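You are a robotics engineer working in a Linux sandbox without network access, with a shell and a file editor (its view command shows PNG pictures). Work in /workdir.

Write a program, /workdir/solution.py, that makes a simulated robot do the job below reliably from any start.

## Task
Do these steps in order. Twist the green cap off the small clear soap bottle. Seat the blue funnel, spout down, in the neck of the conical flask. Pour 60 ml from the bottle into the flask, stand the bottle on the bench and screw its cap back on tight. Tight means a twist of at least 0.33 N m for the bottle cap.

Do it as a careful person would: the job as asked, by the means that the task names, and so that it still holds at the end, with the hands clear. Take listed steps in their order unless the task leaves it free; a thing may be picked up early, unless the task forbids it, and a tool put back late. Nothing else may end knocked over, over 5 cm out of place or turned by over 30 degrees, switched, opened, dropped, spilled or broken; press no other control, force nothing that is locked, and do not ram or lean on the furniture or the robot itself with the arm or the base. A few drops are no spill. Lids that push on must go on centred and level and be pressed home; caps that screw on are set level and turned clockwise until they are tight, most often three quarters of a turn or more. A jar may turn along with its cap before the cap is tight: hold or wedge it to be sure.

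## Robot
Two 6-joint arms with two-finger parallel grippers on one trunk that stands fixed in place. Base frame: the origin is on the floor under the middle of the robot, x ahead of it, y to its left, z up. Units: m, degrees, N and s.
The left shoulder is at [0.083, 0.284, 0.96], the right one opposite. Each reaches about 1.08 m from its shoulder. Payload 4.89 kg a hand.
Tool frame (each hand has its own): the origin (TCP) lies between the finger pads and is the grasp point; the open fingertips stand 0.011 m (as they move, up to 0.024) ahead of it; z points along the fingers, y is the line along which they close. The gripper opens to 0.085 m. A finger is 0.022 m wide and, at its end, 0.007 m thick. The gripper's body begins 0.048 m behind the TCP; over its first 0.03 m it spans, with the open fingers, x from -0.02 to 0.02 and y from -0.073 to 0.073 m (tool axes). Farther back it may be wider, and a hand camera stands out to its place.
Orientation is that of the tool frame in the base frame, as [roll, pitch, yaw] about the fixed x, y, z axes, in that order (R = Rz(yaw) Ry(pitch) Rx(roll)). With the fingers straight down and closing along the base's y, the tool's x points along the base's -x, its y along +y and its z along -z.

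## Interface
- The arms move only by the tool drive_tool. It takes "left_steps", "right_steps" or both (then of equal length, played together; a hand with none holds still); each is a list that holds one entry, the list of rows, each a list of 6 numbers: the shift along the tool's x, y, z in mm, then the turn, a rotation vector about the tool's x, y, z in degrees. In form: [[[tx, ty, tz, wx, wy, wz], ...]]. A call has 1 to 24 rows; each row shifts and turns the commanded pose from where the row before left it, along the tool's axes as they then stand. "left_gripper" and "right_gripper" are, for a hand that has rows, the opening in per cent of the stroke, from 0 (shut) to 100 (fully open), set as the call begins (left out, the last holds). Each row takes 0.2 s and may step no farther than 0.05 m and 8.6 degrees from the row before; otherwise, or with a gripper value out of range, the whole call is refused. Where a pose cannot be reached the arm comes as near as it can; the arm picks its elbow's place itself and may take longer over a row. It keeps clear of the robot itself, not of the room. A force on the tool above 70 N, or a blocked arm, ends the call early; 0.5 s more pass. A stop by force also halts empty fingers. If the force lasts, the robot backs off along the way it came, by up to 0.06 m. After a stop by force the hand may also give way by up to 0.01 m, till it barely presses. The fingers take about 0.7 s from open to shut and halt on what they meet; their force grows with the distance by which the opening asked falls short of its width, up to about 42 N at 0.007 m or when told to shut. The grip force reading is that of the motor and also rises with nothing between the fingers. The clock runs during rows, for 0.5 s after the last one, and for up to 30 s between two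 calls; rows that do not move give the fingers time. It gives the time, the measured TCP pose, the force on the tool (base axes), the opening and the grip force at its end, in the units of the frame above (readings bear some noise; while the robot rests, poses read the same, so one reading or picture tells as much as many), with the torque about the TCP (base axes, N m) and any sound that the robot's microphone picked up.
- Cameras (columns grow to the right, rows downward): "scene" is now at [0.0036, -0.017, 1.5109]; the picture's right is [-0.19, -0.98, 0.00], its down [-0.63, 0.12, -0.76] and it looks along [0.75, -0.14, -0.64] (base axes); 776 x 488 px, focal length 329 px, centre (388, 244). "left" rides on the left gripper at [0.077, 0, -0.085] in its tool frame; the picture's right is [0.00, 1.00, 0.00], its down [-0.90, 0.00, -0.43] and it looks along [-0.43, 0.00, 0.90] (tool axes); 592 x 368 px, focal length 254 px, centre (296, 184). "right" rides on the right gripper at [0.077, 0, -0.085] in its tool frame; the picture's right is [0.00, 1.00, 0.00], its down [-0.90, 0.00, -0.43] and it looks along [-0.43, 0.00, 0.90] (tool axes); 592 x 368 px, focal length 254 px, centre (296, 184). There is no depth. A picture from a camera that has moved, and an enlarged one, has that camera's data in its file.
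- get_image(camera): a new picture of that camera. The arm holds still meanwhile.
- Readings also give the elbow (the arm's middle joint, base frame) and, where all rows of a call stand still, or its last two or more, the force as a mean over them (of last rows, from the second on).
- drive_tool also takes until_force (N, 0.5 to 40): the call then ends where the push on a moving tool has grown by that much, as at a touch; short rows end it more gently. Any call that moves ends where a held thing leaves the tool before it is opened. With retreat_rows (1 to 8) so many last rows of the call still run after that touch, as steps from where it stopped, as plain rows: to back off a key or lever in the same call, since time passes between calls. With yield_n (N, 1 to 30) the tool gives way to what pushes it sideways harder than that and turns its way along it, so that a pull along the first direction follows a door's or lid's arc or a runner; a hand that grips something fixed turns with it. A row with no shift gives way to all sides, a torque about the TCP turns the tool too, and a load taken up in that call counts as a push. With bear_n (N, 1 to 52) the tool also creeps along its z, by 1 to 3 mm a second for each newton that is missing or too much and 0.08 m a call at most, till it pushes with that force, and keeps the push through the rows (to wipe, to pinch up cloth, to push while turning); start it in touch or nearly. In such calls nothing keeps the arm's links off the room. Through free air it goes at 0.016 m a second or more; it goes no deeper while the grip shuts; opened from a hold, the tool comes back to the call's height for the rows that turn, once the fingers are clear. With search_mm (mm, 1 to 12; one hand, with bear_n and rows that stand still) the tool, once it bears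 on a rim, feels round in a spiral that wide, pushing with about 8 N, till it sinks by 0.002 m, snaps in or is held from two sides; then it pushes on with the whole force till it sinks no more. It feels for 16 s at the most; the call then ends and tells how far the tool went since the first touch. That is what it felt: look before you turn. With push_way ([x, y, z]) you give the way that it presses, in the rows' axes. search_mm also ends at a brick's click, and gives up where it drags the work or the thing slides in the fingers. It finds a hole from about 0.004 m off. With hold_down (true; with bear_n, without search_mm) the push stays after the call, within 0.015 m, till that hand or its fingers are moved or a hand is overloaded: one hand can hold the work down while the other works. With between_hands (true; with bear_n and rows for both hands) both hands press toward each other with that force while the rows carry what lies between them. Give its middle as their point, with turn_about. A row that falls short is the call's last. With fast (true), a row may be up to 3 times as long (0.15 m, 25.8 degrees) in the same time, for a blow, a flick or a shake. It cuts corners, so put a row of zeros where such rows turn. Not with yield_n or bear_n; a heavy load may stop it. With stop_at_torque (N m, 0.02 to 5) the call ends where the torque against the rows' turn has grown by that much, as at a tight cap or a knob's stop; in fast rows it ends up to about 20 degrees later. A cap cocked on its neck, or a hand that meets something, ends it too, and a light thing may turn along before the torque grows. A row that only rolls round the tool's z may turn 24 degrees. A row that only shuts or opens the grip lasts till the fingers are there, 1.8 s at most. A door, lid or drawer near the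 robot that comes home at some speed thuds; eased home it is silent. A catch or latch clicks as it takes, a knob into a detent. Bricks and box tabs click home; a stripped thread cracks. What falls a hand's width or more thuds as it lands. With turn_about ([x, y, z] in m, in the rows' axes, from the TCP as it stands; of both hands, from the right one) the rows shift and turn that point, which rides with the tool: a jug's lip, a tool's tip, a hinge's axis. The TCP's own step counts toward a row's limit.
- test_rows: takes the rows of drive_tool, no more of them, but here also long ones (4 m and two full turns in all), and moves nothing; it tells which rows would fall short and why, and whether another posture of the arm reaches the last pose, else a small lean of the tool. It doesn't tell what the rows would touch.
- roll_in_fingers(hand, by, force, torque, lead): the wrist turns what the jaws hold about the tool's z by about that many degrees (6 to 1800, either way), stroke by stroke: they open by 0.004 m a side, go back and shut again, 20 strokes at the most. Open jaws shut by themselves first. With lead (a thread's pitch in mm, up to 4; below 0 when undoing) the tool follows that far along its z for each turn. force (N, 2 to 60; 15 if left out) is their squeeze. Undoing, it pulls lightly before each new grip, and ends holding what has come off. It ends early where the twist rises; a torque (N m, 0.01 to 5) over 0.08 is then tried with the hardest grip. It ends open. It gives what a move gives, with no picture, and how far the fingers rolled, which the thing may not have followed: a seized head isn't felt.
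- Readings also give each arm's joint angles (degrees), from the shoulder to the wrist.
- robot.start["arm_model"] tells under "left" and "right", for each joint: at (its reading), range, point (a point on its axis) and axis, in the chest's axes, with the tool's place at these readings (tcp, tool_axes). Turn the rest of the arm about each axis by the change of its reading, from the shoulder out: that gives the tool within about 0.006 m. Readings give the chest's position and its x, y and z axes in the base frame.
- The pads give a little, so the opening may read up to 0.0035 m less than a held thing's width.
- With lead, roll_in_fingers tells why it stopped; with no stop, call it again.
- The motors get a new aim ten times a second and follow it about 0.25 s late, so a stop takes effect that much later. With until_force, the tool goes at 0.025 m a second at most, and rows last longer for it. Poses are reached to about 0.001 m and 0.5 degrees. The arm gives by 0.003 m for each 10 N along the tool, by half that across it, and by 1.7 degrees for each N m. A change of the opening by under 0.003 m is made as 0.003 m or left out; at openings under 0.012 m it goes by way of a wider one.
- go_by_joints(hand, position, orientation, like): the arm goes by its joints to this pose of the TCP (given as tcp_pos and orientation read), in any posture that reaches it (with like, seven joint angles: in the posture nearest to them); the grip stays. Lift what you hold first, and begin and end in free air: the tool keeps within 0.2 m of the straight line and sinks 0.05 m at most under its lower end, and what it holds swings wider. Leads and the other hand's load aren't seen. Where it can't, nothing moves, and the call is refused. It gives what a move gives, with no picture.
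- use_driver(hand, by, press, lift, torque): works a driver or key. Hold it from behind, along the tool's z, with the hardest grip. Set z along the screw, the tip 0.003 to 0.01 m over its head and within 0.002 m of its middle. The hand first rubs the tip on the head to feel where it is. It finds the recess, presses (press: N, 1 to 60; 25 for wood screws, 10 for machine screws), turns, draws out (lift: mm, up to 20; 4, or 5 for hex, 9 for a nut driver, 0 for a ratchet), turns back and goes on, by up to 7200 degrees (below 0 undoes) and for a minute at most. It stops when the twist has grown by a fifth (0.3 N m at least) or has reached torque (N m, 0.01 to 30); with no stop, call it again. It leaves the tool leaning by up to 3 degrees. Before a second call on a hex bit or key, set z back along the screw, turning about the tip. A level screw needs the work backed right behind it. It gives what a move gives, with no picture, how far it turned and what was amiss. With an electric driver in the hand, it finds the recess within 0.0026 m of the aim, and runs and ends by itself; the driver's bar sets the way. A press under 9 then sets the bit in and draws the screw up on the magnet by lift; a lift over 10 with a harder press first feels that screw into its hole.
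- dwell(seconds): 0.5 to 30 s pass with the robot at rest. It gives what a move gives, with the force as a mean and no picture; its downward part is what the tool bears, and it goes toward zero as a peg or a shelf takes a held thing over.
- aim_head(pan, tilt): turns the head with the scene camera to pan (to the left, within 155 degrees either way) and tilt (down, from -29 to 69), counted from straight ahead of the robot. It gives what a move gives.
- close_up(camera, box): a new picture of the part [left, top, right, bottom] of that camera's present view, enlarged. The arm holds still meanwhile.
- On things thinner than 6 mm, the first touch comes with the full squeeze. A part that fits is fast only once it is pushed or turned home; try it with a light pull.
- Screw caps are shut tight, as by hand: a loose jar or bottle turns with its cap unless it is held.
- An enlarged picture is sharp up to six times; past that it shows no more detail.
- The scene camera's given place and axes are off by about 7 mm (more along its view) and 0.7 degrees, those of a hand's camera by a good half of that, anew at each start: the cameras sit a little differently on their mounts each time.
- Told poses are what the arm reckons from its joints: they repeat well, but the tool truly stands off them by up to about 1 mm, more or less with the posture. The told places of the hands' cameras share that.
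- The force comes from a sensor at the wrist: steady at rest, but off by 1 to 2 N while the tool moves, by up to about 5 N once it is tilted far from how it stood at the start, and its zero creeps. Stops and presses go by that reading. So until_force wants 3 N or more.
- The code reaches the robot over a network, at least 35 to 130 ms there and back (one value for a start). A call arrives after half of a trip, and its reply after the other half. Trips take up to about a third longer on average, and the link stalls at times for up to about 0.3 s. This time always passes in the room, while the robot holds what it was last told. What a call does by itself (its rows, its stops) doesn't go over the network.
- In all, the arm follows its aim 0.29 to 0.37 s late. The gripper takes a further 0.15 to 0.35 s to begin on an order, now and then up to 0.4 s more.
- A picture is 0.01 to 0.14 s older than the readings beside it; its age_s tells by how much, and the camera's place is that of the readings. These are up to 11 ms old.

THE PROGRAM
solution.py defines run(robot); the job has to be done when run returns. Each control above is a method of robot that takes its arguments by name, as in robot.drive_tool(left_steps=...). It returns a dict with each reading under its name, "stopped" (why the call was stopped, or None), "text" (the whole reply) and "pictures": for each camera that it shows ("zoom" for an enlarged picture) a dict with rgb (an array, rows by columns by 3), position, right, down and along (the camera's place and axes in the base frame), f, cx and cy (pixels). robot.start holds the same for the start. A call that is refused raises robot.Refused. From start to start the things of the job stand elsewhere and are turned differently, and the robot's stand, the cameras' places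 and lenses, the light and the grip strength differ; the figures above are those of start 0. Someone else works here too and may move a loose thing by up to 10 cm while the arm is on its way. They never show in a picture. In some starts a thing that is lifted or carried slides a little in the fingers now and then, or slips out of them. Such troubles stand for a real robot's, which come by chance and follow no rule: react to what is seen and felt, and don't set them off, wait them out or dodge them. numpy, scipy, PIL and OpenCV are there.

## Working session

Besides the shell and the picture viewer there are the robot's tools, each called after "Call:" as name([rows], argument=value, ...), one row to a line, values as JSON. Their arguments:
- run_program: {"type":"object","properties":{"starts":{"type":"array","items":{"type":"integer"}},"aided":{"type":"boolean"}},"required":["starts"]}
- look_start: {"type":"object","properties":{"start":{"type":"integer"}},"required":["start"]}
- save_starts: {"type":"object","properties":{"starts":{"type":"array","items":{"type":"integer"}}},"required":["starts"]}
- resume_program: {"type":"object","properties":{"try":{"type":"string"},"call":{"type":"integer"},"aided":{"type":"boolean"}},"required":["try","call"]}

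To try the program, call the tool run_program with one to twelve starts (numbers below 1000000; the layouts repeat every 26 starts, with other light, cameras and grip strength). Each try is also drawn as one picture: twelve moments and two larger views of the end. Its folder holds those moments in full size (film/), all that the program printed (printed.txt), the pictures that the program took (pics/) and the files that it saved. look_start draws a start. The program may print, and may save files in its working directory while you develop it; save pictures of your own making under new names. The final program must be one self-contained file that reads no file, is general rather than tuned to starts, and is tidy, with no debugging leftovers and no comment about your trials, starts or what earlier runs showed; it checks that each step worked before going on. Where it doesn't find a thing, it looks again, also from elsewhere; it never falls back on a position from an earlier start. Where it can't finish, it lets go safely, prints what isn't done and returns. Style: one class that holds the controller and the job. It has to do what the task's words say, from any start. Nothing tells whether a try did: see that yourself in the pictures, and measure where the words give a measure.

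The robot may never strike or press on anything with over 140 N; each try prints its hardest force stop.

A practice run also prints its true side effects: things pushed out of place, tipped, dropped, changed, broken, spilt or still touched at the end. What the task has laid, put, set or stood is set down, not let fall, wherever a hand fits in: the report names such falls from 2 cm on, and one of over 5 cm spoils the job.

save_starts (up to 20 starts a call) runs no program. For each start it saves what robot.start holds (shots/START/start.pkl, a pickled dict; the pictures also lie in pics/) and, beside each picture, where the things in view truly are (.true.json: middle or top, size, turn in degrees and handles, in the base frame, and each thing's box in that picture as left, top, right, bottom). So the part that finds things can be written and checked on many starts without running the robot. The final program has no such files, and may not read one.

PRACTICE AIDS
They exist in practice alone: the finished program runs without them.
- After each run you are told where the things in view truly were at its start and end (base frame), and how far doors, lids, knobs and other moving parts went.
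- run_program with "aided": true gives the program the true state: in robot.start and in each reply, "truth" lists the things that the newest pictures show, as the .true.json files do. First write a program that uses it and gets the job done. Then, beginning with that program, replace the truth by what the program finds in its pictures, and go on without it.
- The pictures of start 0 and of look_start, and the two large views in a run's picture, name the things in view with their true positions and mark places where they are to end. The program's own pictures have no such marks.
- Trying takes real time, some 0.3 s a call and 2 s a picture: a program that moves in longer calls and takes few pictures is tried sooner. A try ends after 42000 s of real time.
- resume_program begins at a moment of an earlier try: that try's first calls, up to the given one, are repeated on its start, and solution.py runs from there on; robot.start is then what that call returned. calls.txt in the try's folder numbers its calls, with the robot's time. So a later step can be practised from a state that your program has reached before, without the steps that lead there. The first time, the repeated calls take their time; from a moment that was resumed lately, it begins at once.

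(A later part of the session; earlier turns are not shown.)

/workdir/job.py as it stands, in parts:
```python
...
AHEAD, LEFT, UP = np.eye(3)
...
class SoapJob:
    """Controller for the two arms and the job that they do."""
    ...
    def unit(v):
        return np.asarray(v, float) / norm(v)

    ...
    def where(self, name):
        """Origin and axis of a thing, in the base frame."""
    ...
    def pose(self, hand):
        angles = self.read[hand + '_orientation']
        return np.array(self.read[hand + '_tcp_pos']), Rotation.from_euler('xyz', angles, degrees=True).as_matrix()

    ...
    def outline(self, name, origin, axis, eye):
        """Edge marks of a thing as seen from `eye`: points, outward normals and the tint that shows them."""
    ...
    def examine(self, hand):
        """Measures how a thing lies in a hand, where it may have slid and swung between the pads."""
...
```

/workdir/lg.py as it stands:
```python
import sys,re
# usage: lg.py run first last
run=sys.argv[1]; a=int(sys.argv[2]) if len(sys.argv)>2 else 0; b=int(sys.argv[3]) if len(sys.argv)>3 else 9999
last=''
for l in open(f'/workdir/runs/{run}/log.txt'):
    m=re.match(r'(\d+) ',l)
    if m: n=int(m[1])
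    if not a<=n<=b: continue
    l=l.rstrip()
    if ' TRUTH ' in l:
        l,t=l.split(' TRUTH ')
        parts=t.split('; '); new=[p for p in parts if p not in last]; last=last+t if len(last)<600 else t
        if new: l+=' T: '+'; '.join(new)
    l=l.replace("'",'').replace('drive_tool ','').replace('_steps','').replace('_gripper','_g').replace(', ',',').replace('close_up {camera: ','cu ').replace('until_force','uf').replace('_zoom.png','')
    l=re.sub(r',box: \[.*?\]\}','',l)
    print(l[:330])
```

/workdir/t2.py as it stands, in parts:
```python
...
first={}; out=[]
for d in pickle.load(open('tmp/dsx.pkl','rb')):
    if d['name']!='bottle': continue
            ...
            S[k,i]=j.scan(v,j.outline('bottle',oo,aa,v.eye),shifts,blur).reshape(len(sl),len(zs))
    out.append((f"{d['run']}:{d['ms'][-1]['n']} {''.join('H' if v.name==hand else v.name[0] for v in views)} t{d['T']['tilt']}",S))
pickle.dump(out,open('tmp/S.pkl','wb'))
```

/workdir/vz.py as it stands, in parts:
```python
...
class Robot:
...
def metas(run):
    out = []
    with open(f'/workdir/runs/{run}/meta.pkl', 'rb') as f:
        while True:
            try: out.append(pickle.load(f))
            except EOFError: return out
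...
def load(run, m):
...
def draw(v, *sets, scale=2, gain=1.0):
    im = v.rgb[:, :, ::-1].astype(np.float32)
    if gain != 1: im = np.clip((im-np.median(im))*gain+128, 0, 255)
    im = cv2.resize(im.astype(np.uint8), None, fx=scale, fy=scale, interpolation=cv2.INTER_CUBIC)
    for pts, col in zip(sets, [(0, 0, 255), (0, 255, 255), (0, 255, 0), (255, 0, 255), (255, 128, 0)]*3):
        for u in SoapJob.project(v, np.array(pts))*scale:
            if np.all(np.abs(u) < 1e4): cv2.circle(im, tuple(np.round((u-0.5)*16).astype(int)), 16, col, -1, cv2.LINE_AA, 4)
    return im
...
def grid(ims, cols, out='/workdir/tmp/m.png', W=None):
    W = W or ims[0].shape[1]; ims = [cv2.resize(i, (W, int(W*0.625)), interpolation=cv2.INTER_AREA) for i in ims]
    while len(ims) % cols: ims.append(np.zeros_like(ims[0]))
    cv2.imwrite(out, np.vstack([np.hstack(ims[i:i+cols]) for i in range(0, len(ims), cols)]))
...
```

```bash
cd /workdir; cat > t.py <<'E'
from vz import *
ims=[]; first={}
for d in pickle.load(open('tmp/dsx.pkl','rb')):
    if d['name']!='bottle': continue
    tag=f"{d['run']}:{d['ms'][-1]['n']}"
    st=d['ms'][-1]['state']; hand=next(h for h,l in st['held'].items() if l and l.name=='bottle'); L=st['held'][hand]
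    f=first.setdefault((d['run'],round(L.width,4),hand),(L.origin.copy(),L.axis.copy()))
    if tag not in sys.argv[1:]: continue
    vs=[load(d['run'],m) for m in d['ms']]; j=vs[-1][0]; views=[v for _,v,_ in vs]
    L=j.held[hand]; L.origin,L.axis=f; o,a=j.where('bottle'); j.views_of=lambda *a: views; j.examine(hand); o2,a2=j.where('bottle')
    for v in views:
        im=draw(v,j.outline('bottle',o,a,v.eye)[0],j.outline('bottle',o2,a2,v.eye)[0],scale=1.5,gain=1.5)
        cv2.putText(im,f"{tag} {v.name}",(5,25),0,0.8,(0,0,255),2); ims.append(im)
grid(ims,3,W=660)
E
python t.py 020_start5:38 020_start5:193 020_start0:261 019_start1:167
```

```text
(no output)
```

View /workdir/tmp/m.png

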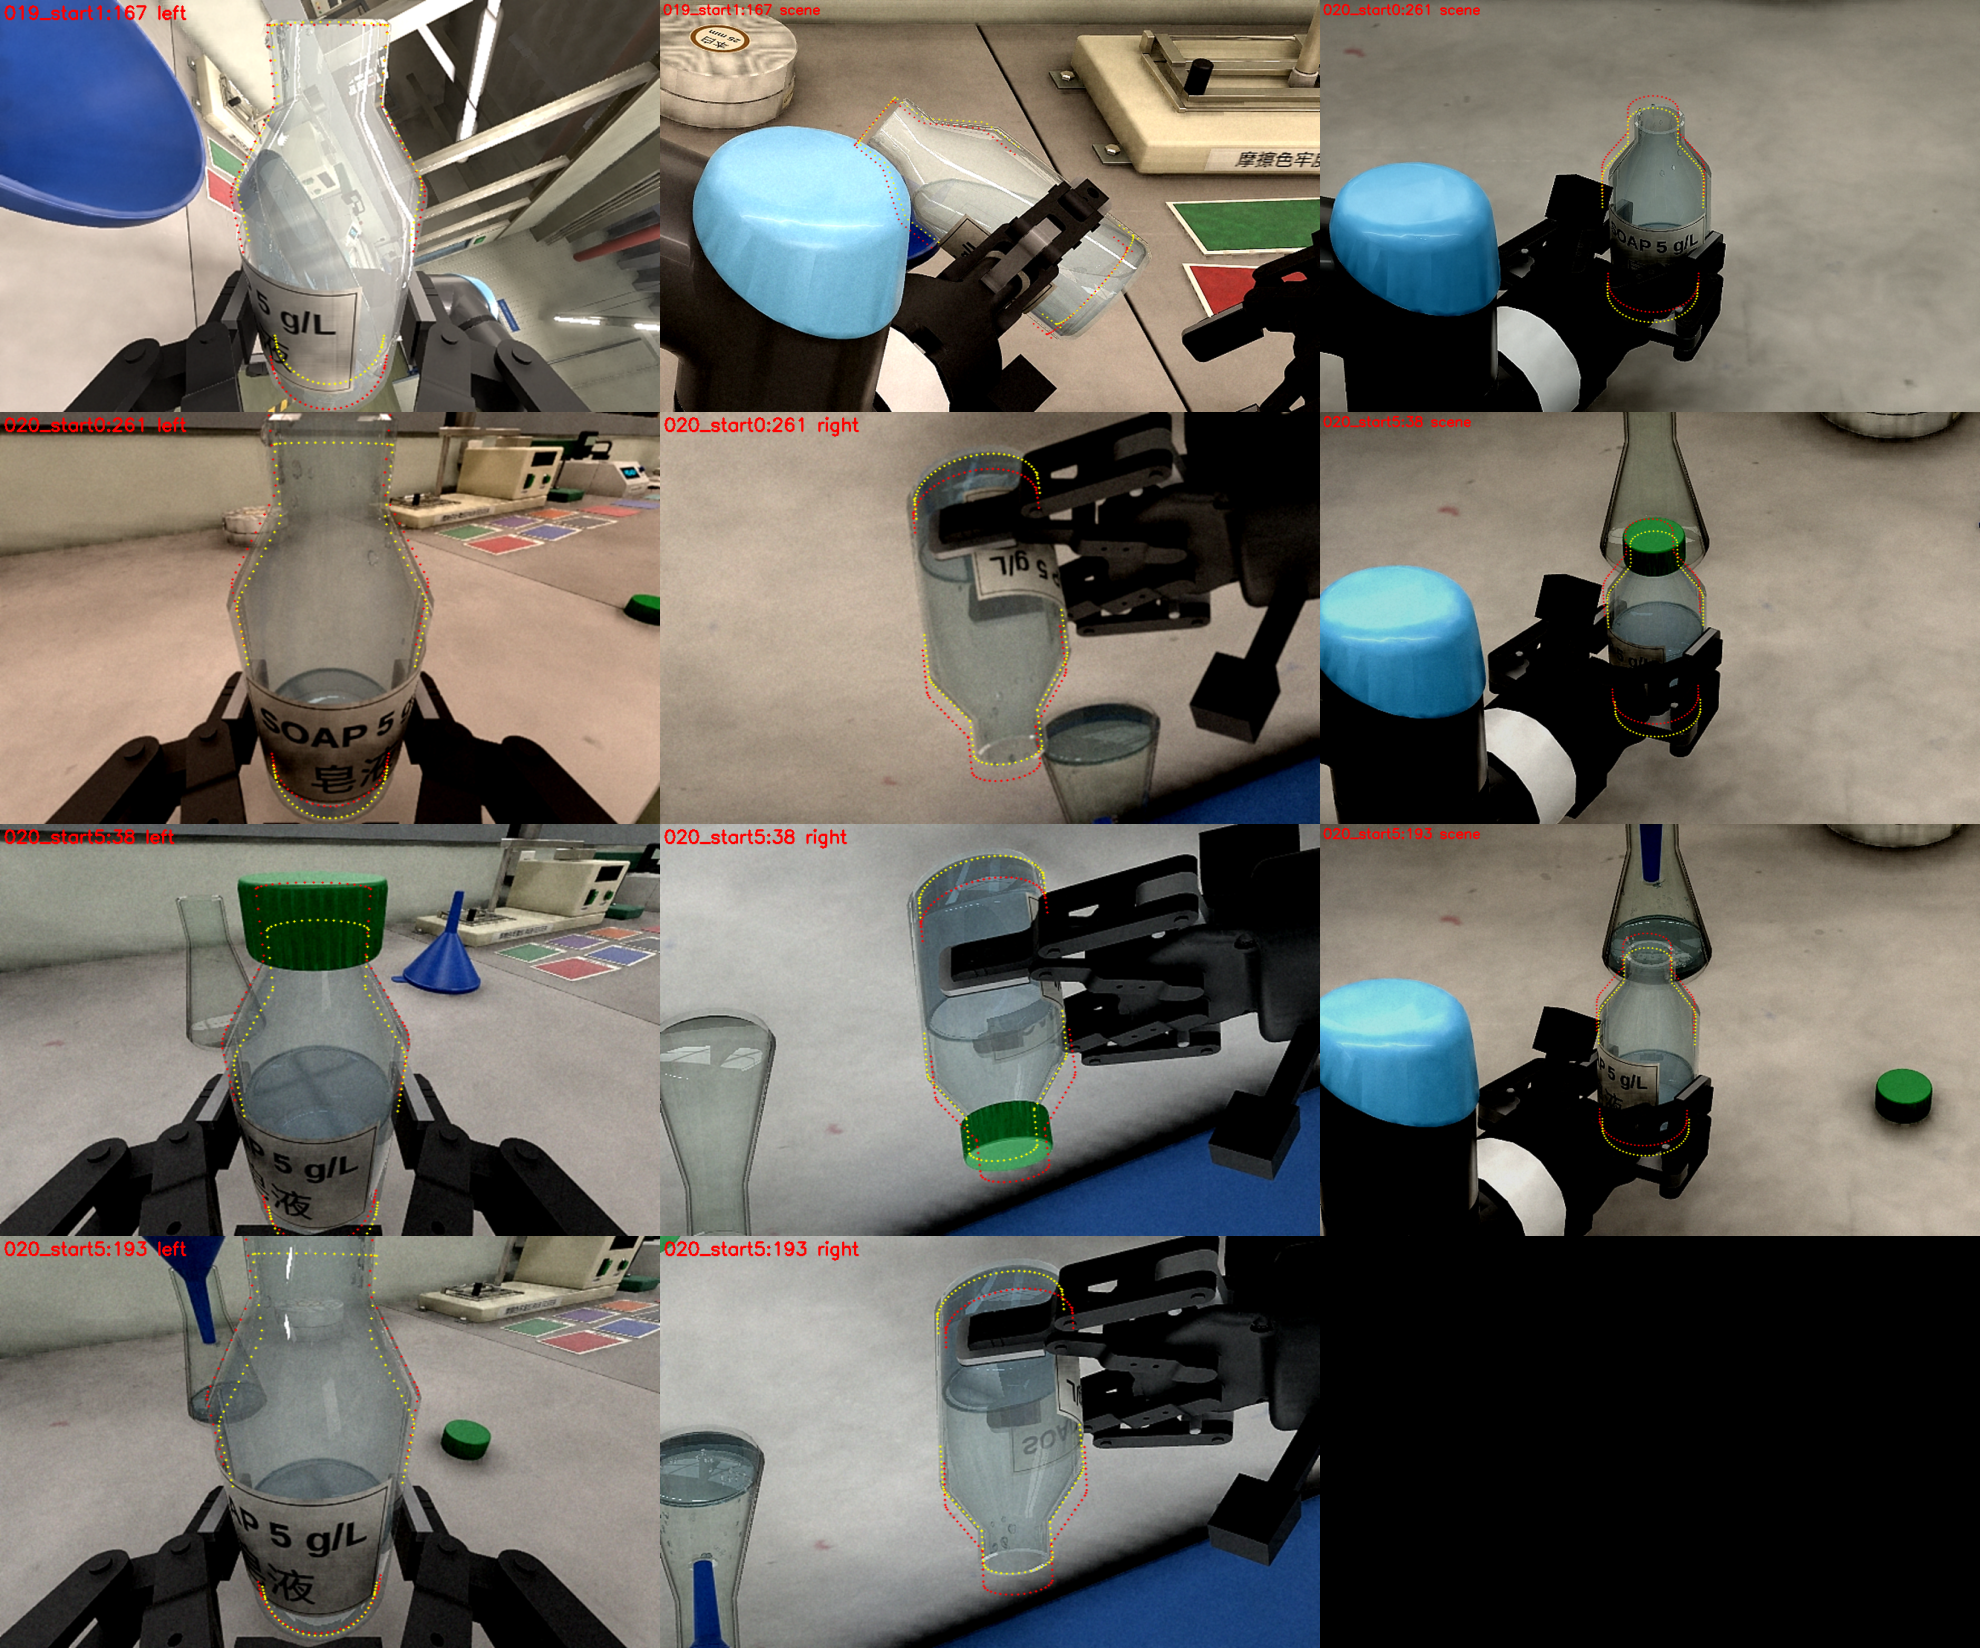

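```bash
cd /workdir; python lg.py 020_start5 28 42 | cut -c1-260; python - <<'E'
from vz import *
for m in metas('020_start5'):
    if 34<=m['n']<=38: print(m['n'],m['view']['name'],m['read']['clock'],m['read']['left_tcp_pos'],m['read']['left_orientation'],m['truth']['soap bottle']['centre'],m['view']['eye'],{k:v for k,v in m['read'].items() if not k.startswith(('left','right','chest'))}.keys())
E
```

```text
28 cu left -> 032 T: bottle [1.061,0.199,0.869] y-123.0 t0; funnel [1.006,-0.265,0.862] y66.0 t0; flask [0.998,0.051,0.867] y37.0 t0; cap [1.061,0.199,0.932] y-123.0 t0
28    # confirm left cap [1.0606 0.1994 0.9228] 0.98 0.0007
29 {left: 2} t=28.7 p=[1.0555,0.1983,0.8628] F=[0.4,1.2,-0.6] T=[0.04,-0.07,-0.2] w=0.0851/0.1 q=[30.5,6.4,-96.2,0.6]
30 {left: 2} t=29.9 p=[1.0555,0.1995,0.8629] F=[0.0,1.5,-1.3] T=[0.04,-0.17,-0.25] w=0.0851/0.0 q=[31.0,6.7,-95.4,1.0]
31 {left: 2,left_g: 0} t=32.5 p=[1.0552,0.1995,0.863] F=[-0.3,1.3,-0.3] T=[0.02,-0.01,-0.21] w=0.0612/48.9 q=[31.1,6.8,-95.4,1.0]
32 {left: 18} t=36.8 p=[0.7787,0.0416,1.0359] F=[1.4,1.5,-3.7] T=[-0.02,-0.14,-0.28] w=0.0612/49.3 q=[84.8,17.7,-76.7,-1.3]
33 cu left -> 038 T: bottle [0.784,0.039,1.042] y-149.0 t0; cap [0.784,0.039,1.105] y-149.0 t0
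33    # confirm left flask [0.9994 0.0498 0.8   ] 0.5 0.0004
34 cu right -> 039
34    # confirm right flask [0.9834 0.0341 0.8   ] 0.53 -0.0003
35 {left: 5} t=38.8 p=[0.7805,0.0439,0.8876] F=[1.1,1.6,-3.6] T=[-0.03,-0.12,-0.25] w=0.0612/49.3 q=[91.3,35.4,-76.5,-1.3]
36 cu scene -> 041 T: bottle [0.786,0.041,0.893] y-149.0 t0; cap [0.785,0.041,0.956] y-149.0 t0
37 cu left -> 042 T: cap [0.785,0.041,0.957] y-149.0 t0
38 cu right -> 043
38    # refine bottle [ 0.0001  0.0001 -0.0019] 2.02 [0.69 0.88 0.54]
38    # examine bottle [0.0017 0.0002 0.0109] 6.0 0.33
38    #    err [ 3.  -1.4  0.6] tilt 6.3 true 0
39 {left: 7,uf: 4} t=41.5 p=[0.776,0.0448,0.868] F=[1.1,1.2,-4.1] T=[-0.07,-0.17,-0.22] w=0.0612/48.9 q=[88.9,27.0,-77.0,-3.4]
40 {left: 19,uf: 4} t=43.1 p=[0.7761,0.0448,0.8666] F=[1.6,1.4,-0.7] T=[-0.05,-0.12,-0.26] w=0.0612/49.4 q=[89.0,27.4,-77.0,-3.3] >> ["stopped in row 5 (left hand): the force on the tool changed by as much as was asked; the commanded pose now lies on the rows 
41 {right: 15,right_g: 70} t=47.4 p=[0.7857,0.04,1.0104] F=[-0.4,-0.2,-0.1] T=[0.01,-0.06,0.0] w=0.0593/0.0 q=[21.1,79.8,90.2,21.1]
42 cu left -> 048 T: bottle [0.782,0.042,0.872] y-149.0 t6; cap [0.787,0.038,0.934] y-149.0 t6
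42    # confirm left flask [0.9981 0.0506 0.8   ] 0.77 0.0013
34 right 36.8 [0.7787, 0.0416, 1.0359] [177.4, -83.1, -25.1] [0.784, 0.039, 1.042] [ 0.4492 -0.4162  1.1988] dict_keys(['stopped', 'clock', 'head pan, tilt', 'truth'])
36 scene 38.8 [0.7805, 0.0439, 0.8876] [177.4, -83.2, -25.0] [0.786, 0.041, 0.893] [-0.008   0.0001  1.525 ] dict_keys(['stopped', 'clock', 'head pan, tilt', 'truth'])
37 left 38.8 [0.7805, 0.0439, 0.8876] [177.4, -83.2, -25.0] [0.786, 0.041, 0.893] [0.7121 0.0752 0.9708] dict_keys(['stopped', 'clock', 'head pan, tilt', 'truth'])
38 right 38.8 [0.7805, 0.0439, 0.8876] [177.4, -83.2, -25.0] [0.786, 0.041, 0.893] [ 0.4493 -0.4162  1.1988] dict_keys(['stopped', 'clock', 'head pan, tilt', 'truth'])
```

```bash
cd /workdir; ls runs/020_start5/pics | sed -n 1,12p; cat runs/020_start5/pics/04[123]*.json 2>/dev/null | head -60; sed -n 34,42p runs/020_start5/calls.txt | cut -c1-250; python - <<'E'
from vz import *
ims=[]
for run,ns in (('020_start5',(36,38,42,191,193)),):
  for m in metas(run):
    if m['n'] in ns:
        j,v,m=load(run,m); p,R=j.pose('left'); w=j.read['left_width']/2
        pts=[p+R@[x,s*(w+y),z] for s in (1,-1) for x in (-0.011,0.011) for y in (0,0.007) for z in np.linspace(-0.015,0.02,8)]
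        T=m['truth']['soap bottle']; o=np.array(T['centre'])-0.069*UP
        im=draw(v,pts,j.outline('bottle',o,UP,v.eye)[0],scale=1.5,gain=1.0); cv2.putText(im,f"{m['n']} {v.name}",(5,25),0,0.8,(0,0,255),2); ims.append(im)
grid(ims,3,W=660)
E
```

```text
000_left.json
000_left.png
000_right.json
000_right.png
000_scene.json
000_scene.png
006_zoom.json
006_zoom.png
007_zoom.json
007_zoom.png
008_scene.json
008_scene.png
{"position": [0.007, -0.0001, 1.5143], "right": [-0.0016, -1.0, 0.0], "down": [-0.615, 0.001, -0.7886], "along": [0.7886, -0.0013, -0.615], "f": 1868.9, "cx": 474.3, "cy": 220.2, "age_s": 0.018}{"position": [0.714, 0.0784, 0.9732], "right": [-0.4637, -0.8859, 0.0075], "down": [-0.4764, 0.2422, -0.8452], "along": [0.747, -0.3956, -0.5343], "f": 253.5, "cx": 296.0, "cy": 184.0, "age_s": 0.014}{"position": [0.4508, -0.4172, 1.1998], "right": [-0.4985, 0.8669, -0.0019], "down": [0.2491, 0.1453, 0.9575], "along": [0.8303, 0.4768, -0.2884], "f": 1119.9, "cx": -137.0, "cy": 455.7, "age_s": 0.023}34 37.0 s close_up
35 38.8 s drive_tool
36 38.8 s close_up
37 38.9 s close_up
38 39.0 s close_up
39 41.5 s drive_tool
40 43.1 s drive_tool
41 47.4 s drive_tool
42 47.5 s close_up
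```

View /workdir/tmp/m.png

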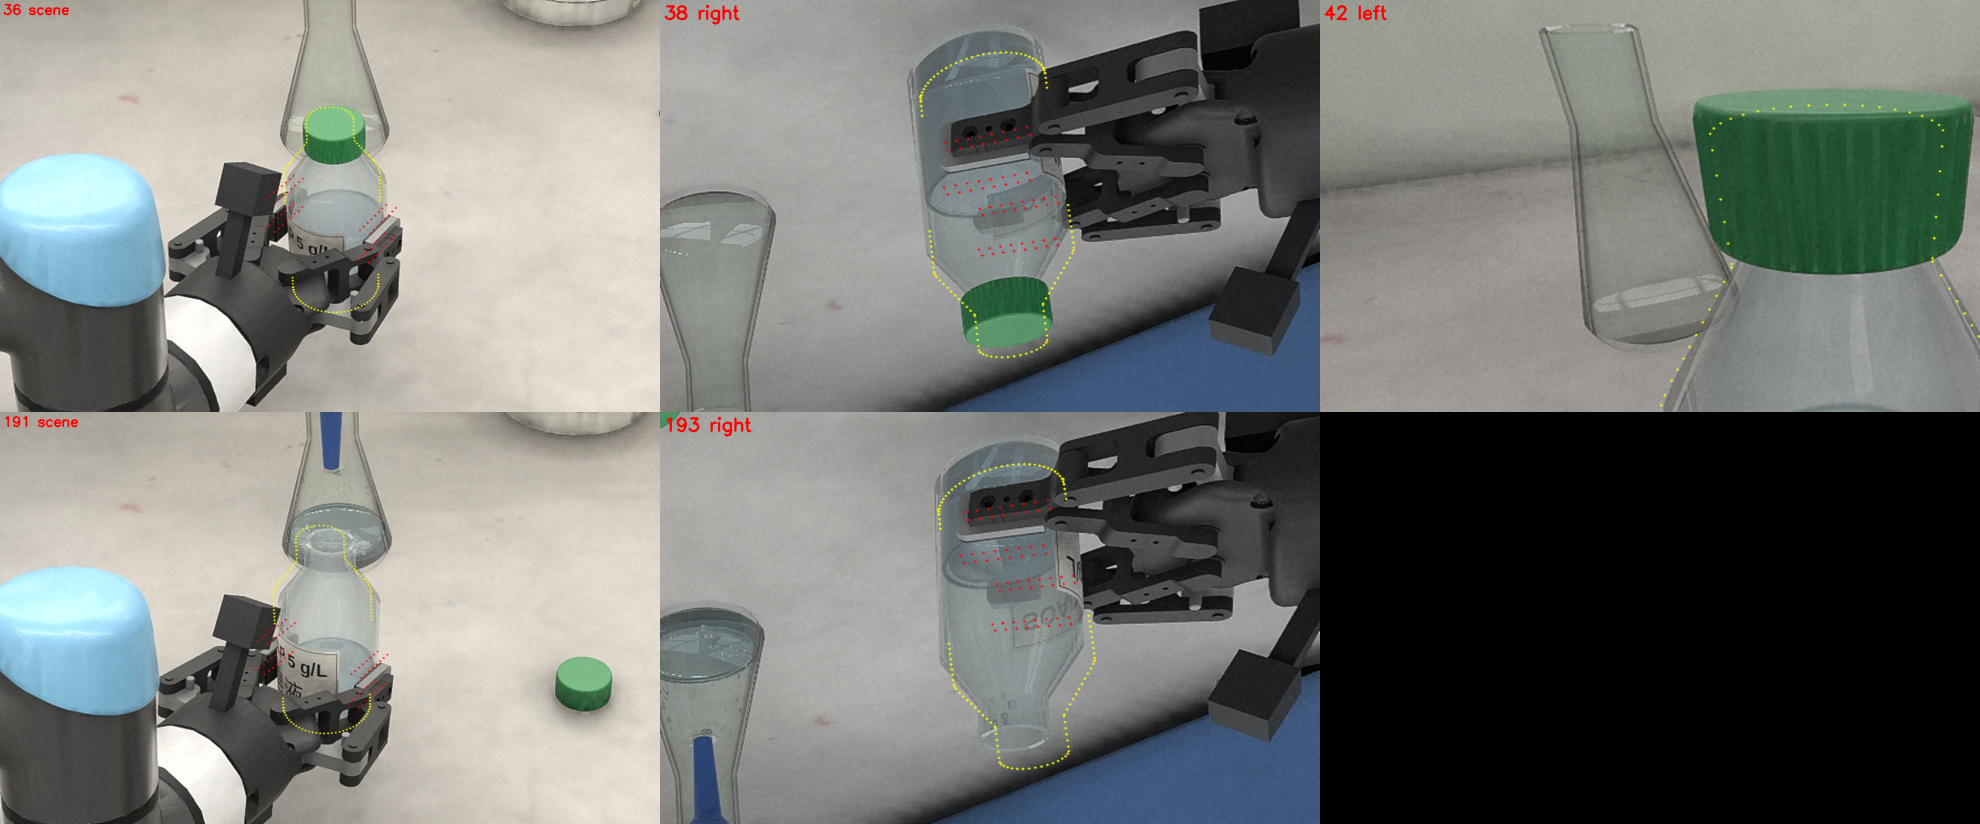

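```bash
cd /workdir; cat > t.py <<'E'
from vz import *
D=pickle.load(open('tmp/ds.pkl','rb')); by={}
j=SoapJob(Robot())
for d in D:
    if d['share']<0.6 or d['name']=='bottle' or (d['name']=='funnel' and d['m']['state']['seated']): continue
    v=SimpleNamespace(**d['m']['view']); o=d['o']; t=np.r_[d['t'],o[2]]
    if norm(o-t)>0.04 or norm(o-v.eye)<0.4: continue
    if v.name=='scene' and not d['m']['state']['mount']['scene'][0].any(): continue
    e=np.degrees(v.axes.T@(j.unit(o-v.eye)-j.unit(t-v.eye)))[:2]
    by.setdefault((d['run'],v.name),[]).append(e)
A=[]
for k in sorted(by):
    e=np.array(by[k]); print(k,len(e),e.mean(0).round(2),e.std(0).round(2))
    if k[1]!='scene': A.append(e.mean(0))
print(np.sqrt((np.array(A)**2).mean(0)))
E
python t.py
```

```text
('019_start1', 'left') 4 [0.08 0.13] [0.06 0.05]
('019_start1', 'right') 4 [-0.41 -0.13] [0.03 0.18]
('019_start15', 'left') 8 [-0.01 -0.12] [0.15 0.09]
('019_start15', 'right') 4 [-0.06  0.04] [0.13 0.39]
('019_start2', 'left') 4 [-0.26 -0.19] [0.06 0.05]
('019_start2', 'right') 3 [ 0.04 -0.15] [0.08 0.04]
('019_start3', 'left') 4 [0.15 0.18] [0.04 0.04]
('019_start3', 'right') 6 [-0.24  0.03] [0.06 0.15]
('020_start0', 'left') 3 [-0.35  0.24] [0.06 0.03]
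('020_start0', 'right') 6 [-0.07 -0.16] [0.06 0.04]
('020_start11', 'left') 6 [ 0.03 -0.1 ] [0.04 0.07]
('020_start11', 'right') 2 [ 0.04 -0.07] [0.01 0.02]
('020_start15', 'left') 6 [-0.04 -0.13] [0.14 0.05]
('020_start15', 'right') 4 [-0.06  0.07] [0.07 0.25]
('020_start15', 'scene') 1 [-0.01  0.05] [0. 0.]
('020_start17', 'left') 2 [-0.42  0.12] [0.01 0.08]
('020_start17', 'right') 5 [-0.14 -0.15] [0.1  0.13]
('020_start17', 'scene') 1 [ 0.04 -0.17] [0. 0.]
('020_start19', 'left') 3 [-0.06 -0.06] [0.02 0.04]
('020_start19', 'right') 4 [ 0.01 -0.13] [0.07 0.13]
('020_start24', 'left') 3 [0.07 0.65] [0.14 0.51]
('020_start24', 'right') 1 [ 0.16 -0.19] [0. 0.]
('020_start4', 'left') 3 [-0.02  0.05] [0.03 0.06]
('020_start4', 'right') 2 [0.43 0.06] [0.05 0.21]
('020_start5', 'left') 8 [-0.03 -0.16] [0.09 0.08]
('020_start5', 'right') 3 [-0.37 -0.31] [0.08 0.26]
('020_start6', 'left') 4 [-0.07  0.16] [0.11 0.1 ]
('020_start6', 'right') 4 [-0.11  0.15] [0.01 0.06]
('020_start7', 'left') 7 [-0.18  0.12] [0.05 0.03]
('020_start7', 'right') 3 [ 0.01 -0.23] [0.04 0.16]
('020_start8', 'left') 7 [0.2  0.04] [0.05 0.07]
('020_start8', 'right') 3 [0.09 0.2 ] [0.01 0.03]
('020_start9', 'left') 3 [-0.03  0.39] [0.02 0.06]
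('020_start9', 'right') 3 [ 0.01 -0.07] [0.01 0.05]
[0.1863 0.1952]
```

```bash
cd /workdir; cat > t3.py <<'E'
import pickle,numpy as np
out=pickle.load(open('tmp/S.pkl','rb'))
sl=np.arange(-70,71,2); zs=np.arange(-16,17,2); sw=np.arange(-20,21,2)
SW,SL,Z=np.meshgrid(sw,sl,zs,indexing='ij')
for own in (1,2,3):
 for a,b,c in ((0.004,5,16),(0.008,5,16),(0.008,8,12),(0.012,8,12),(0.012,10,12),(0.012,6,20),(0.016,8,16)):
  res=[]
  for k in (0,10,20,34,54):
    E=[]
    for tag,S in out:
        w=np.array([own if ch=='H' else 1 for ch in tag.split()[1]],float); M=np.tensordot(w/w.sum(),S,1)
        d=np.hypot(SL-k,Z); cost=a*abs(SW)+b*np.minimum(d,c)/1000+0.0*d+np.where((SL-k>16)|(SL-k<-70),9,0)
        i=np.unravel_index((M-cost).argmax(),M.shape)
        E.append(np.hypot(sl[i[1]],zs[i[2]]+np.radians(sw[i[0]])*0))
        if k==0: E[-1]=(E[-1],abs(sw[i[0]]))
    E=np.array(E); res.append(f"{k}: "+(f"{np.percentile(E[:,0],[90,100]).round(0)} sw{np.percentile(E[:,1],[90,100]).round(0)}" if k==0 else f"{np.percentile(E,[90,97,100]).round(0)}"))
  print(own,a,b,c,' | '.join(res))
E
python t3.py
```

```text
1 0.004 5 16 0: [ 6. 11.] sw[6. 8.] | 10: [12. 14. 20.] | 20: [13. 19. 26.] | 34: [12. 15. 46.] | 54: [13. 23. 52.]
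1 0.008 5 16 0: [ 6. 13.] sw[4. 8.] | 10: [ 8. 13. 20.] | 20: [10. 20. 26.] | 34: [10. 20. 46.] | 54: [10. 19. 46.]
1 0.008 8 12 0: [ 5. 13.] sw[4. 8.] | 10: [ 9. 13. 20.] | 20: [10. 20. 24.] | 34: [10. 19. 46.] | 54: [10. 22. 52.]
1 0.012 8 12 0: [ 6. 13.] sw[4. 8.] | 10: [ 8. 13. 20.] | 20: [10. 20. 24.] | 34: [10. 15. 24.] | 54: [10. 20. 46.]
1 0.012 10 12 0: [ 4. 13.] sw[4. 8.] | 10: [ 8. 13. 20.] | 20: [12. 20. 25.] | 34: [10. 20. 34.] | 54: [10. 20. 46.]
1 0.012 6 20 0: [ 6. 13.] sw[4. 8.] | 10: [ 8. 13. 20.] | 20: [12. 20. 26.] | 34: [10. 22. 46.] | 54: [13. 47. 64.]
1 0.016 8 16 0: [ 6. 13.] sw[4. 6.] | 10: [ 8. 13. 20.] | 20: [12. 20. 25.] | 34: [10. 20. 42.] | 54: [10. 25. 63.]
2 0.004 5 16 0: [ 4. 13.] sw[6. 8.] | 10: [ 8. 15. 21.] | 20: [12. 21. 28.] | 34: [10. 29. 44.] | 54: [10. 25. 64.]
2 0.008 5 16 0: [ 4. 13.] sw[4. 8.] | 10: [ 8. 15. 21.] | 20: [10. 20. 28.] | 34: [10. 29. 46.] | 54: [10. 25. 64.]
2 0.008 8 12 0: [ 4. 15.] sw[4. 8.] | 10: [ 8. 13. 17.] | 20: [10. 20. 28.] | 34: [10. 21. 36.] | 54: [ 9. 21. 52.]
2 0.012 8 12 0: [ 4. 15.] sw[2. 6.] | 10: [ 8. 15. 28.] | 20: [10. 20. 28.] | 34: [10. 20. 28.] | 54: [10. 22. 64.]
2 0.012 10 12 0: [ 4. 13.] sw[2. 6.] | 10: [ 8. 15. 28.] | 20: [10. 20. 28.] | 34: [10. 22. 36.] | 54: [10. 25. 64.]
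2 0.012 6 20 0: [ 4. 13.] sw[2. 6.] | 10: [ 7. 15. 20.] | 20: [15. 20. 26.] | 34: [11. 29. 46.] | 54: [10. 47. 64.]
2 0.016 8 16 0: [ 4. 13.] sw[2. 6.] | 10: [ 8. 15. 20.] | 20: [15. 20. 26.] | 34: [10. 22. 36.] | 54: [10. 47. 64.]
3 0.004 5 16 0: [ 4. 12.] sw[6. 8.] | 10: [ 8. 15. 21.] | 20: [12. 18. 24.] | 34: [12. 36. 44.] | 54: [12. 43. 65.]
3 0.008 5 16 0: [ 4. 12.] sw[4. 8.] | 10: [ 7. 10. 17.] | 20: [10. 19. 24.] | 34: [10. 36. 46.] | 54: [13. 42. 68.]
3 0.008 8 12 0: [ 4. 12.] sw[4. 8.] | 10: [ 8. 12. 17.] | 20: [10. 20. 24.] | 34: [10. 27. 41.] | 54: [10. 41. 68.]
3 0.012 8 12 0: [ 4. 12.] sw[2. 8.] | 10: [ 8. 15. 26.] | 20: [10. 20. 24.] | 34: [10. 27. 41.] | 54: [10. 43. 68.]
3 0.012 10 12 0: [ 4. 12.] sw[2. 8.] | 10: [ 8. 12. 17.] | 20: [10. 20. 24.] | 34: [10. 27. 41.] | 54: [13. 47. 68.]
3 0.012 6 20 0: [ 4. 12.] sw[2. 8.] | 10: [ 7. 12. 17.] | 20: [15. 20. 26.] | 34: [10. 36. 46.] | 54: [15. 55. 68.]
3 0.016 8 16 0: [ 4. 12.] sw[2. 6.] | 10: [ 7. 12. 17.] | 20: [14. 20. 24.] | 34: [12. 27. 41.] | 54: [13. 63. 66.]
```

```bash
cd /workdir; grep -n "TROUBLE" runs/020_start17/log.txt | cut -c1-220; n=$(grep "fell short" runs/020_start17/log.txt | head -1 | cut -d' ' -f1); python lg.py 020_start17 $((n-3)) $((n+3)) | cut -c1-420; grep -n "TROUBLE" runs/020_start9/log.txt runs/020_start8/log.txt runs/020_start24/log.txt| cut -c1-220
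```

```text
264:174    # TROUBLE pour RuntimeError('the flask was not found') ['pour:1544', 'get_ready_to_pour:1513', 'locate:802']
349:229    # TROUBLE pour RuntimeError('the left arm fell short') ['pour:1544', 'get_ready_to_pour:1513', 'locate:801', '<genexpr>:801', 'vantages:791', 'travel:381', 'follow:335']
436:285    # TROUBLE pour RuntimeError('the flask was not found') ['pour:1544', 'get_ready_to_pour:1513', 'locate:802']
508:333    # TROUBLE pour RuntimeError('the level in the flask was not made out') ['pour:1554', 'take_stock:1520', 'gauge:1446']
585:384    # TROUBLE pour RuntimeError('the level in the flask was not made out') ['pour:1554', 'take_stock:1520', 'gauge:1446']
679:444    # TROUBLE pour RuntimeError('the flask was not found') ['pour:1544', 'get_ready_to_pour:1513', 'locate:802']
777:505    # TROUBLE pour RuntimeError('the flask was not found') ['pour:1544', 'get_ready_to_pour:1513', 'locate:802']
226 {left: 24} t=316.6 p=[0.4259,0.3596,1.2004] F=[0.8,0.5,0.2] T=[-0.01,0.17,-0.12] w=0.0851/0.1 q=[124.1,90.6,43.6,-98.8]
227 {left: 24} t=318.3 p=[0.4021,0.3594,1.2008] F=[0.2,0.3,0.3] T=[0.02,0.14,-0.06] w=0.0851/0.1 q=[122.7,76.9,42.3,-109.2] >> ["left hand out of reach,approached as far as the arm can: row 5 (row 5: the arm would meet the robots body; short by 0.003 m and 0.0 degrees)"]
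228 {left: 24} t=319.5 p=[0.4082,0.3495,1.2027] F=[-0.2,0.6,0.1] T=[-0.04,0.1,-0.06] w=0.0851/0.0 q=[123.9,84.9,43.5,-102.3] >> ["left hand out of reach,approached as far as the arm can: row 2 (row 2: the arm would meet the robots body; short by 0.004 m and 0.0 degrees)"]
229 {left: 11} t=320.4 p=[0.408,0.3485,1.2028] F=[0.1,0.5,-0.1] T=[-0.03,0.11,-0.07] w=0.0851/0.1 q=[124.0,86.1,44.1,-100.5] >> ["left hand out of reach,approached as far as the arm can: row 1 (row 1: the arm would meet the robots body; short by 0.007 m and 3.0 degrees)"]
229    # TROUBLE pour RuntimeError(the left arm fell short) [pour:1544,get_ready_to_pour:1513,locate:801,<genexpr>:801,vantages:791,travel:381,follow:335]
229    # STATE fail_229 at call 229
230 dwell {seconds: 1.5}
231 {left: 2,left_g: 100} t=323.7 p=[0.4081,0.3485,1.2028] F=[0.3,0.4,-0.2] T=[-0.03,0.1,-0.09] w=0.0851/0.0 q=[124.0,86.1,44.1,-100.5]
232 {left: 10} t=326.5 p=[0.5495,0.36,1.2004] F=[0.1,0.7,0.2] T=[-0.05,0.13,-0.11] w=0.0851/0.1 q=[119.1,125.5,50.1,-47.7]
runs/020_start9/log.txt:193:127    # TROUBLE pour RuntimeError('the bottle slipped out of the left hand') ['pour:1544', 'get_ready_to_pour:1511', 'travel:381', 'follow:328', 'check_loads:345']
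runs/020_start9/log.txt:238:154    # TROUBLE pour RuntimeError('no room to pour') ['pour:1544', 'get_ready_to_pour:1509']
runs/020_start9/log.txt:330:208    # TROUBLE pour RuntimeError('no room for the left hand at the bottle') ['pour:1544', 'get_ready_to_pour:1504', 'hold_bottle:1146', 'reach_for:996']
runs/020_start9/log.txt:369:232    # TROUBLE pour RuntimeError('no room to pour') ['pour:1544', 'get_ready_to_pour:1509']
runs/020_start9/log.txt:539:332    # TROUBLE pour RuntimeError('the left hand did not get to the bottle') ['pour:1544', 'get_ready_to_pour:1504', 'hold_bottle:1146', 'reach_for:1014']
runs/020_start9/log.txt:572:352    # TROUBLE pour RuntimeError('no room to pour') ['pour:1544', 'get_ready_to_pour:1509']
runs/020_start9/log.txt:606:372    # TROUBLE pour RuntimeError('no room to pour') ['pour:1544', 'get_ready_to_pour:1509']
runs/020_start8/log.txt:72:49    # TROUBLE uncap RuntimeError('the cap slipped out of the right hand') ['uncap:1195', 'leave_cap:1212', 'stand:1075', 'travel:381', 'follow:328', 'check_loads:345']
runs/020_start8/log.txt:109:73    # TROUBLE seat_funnel RuntimeError('the funnel slipped out of the right hand') ['seat_funnel:1346', 'pick_up_funnel:1340', 'hand_over:1288', 'travel:381', 'follow:328', 'check_loads:345'
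runs/020_start8/log.txt:268:172    # TROUBLE pour RuntimeError('the flask was not found') ['pour:1544', 'get_ready_to_pour:1513', 'locate:802']
runs/020_start8/log.txt:382:242    # TROUBLE pour RuntimeError('the level in the flask was not made out') ['pour:1554', 'take_stock:1520', 'gauge:1446']
runs/020_start8/log.txt:476:300    # TROUBLE pour RuntimeError('the flask was not found') ['pour:1544', 'get_ready_to_pour:1513', 'locate:802']
runs/020_start8/log.txt:581:366    # TROUBLE pour RuntimeError('the level in the flask was not made out') ['pour:1554', 'take_stock:1520', 'gauge:1446']
runs/020_start8/log.txt:619:390    # TROUBLE pour RuntimeError('the bottle slipped out of the left hand') ['pour:1544', 'get_ready_to_pour:1511', 'travel:381', 'follow:328', 'check_loads:345']
runs/020_start8/log.txt:713:446    # TROUBLE pour RuntimeError('the flask was not found') ['pour:1544', 'get_ready_to_pour:1513', 'locate:802']
runs/020_start8/log.txt:820:511    # TROUBLE pour RuntimeError('the flask was not found') ['pour:1544', 'get_ready_to_pour:1513', 'locate:802']
runs/020_start24/log.txt:25:17    # TROUBLE survey RuntimeError('the flask was not found') ['survey:764']
runs/020_start24/log.txt:53:35    # TROUBLE survey RuntimeError('the flask was not found') ['survey:764']
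runs/020_start24/log.txt:81:53    # TROUBLE survey RuntimeError('the flask was not found') ['survey:764']
runs/020_start24/log.txt:109:71    # TROUBLE survey RuntimeError('the flask was not found') ['survey:764']
runs/020_start24/log.txt:137:89    # TROUBLE survey RuntimeError('the flask was not found') ['survey:764']
runs/020_start24/log.txt:167:108    # TROUBLE survey RuntimeError('the flask was not found') ['survey:764']
runs/020_start24/log.txt:202:130    # TROUBLE survey RuntimeError('the flask was not found') ['survey:764']
```

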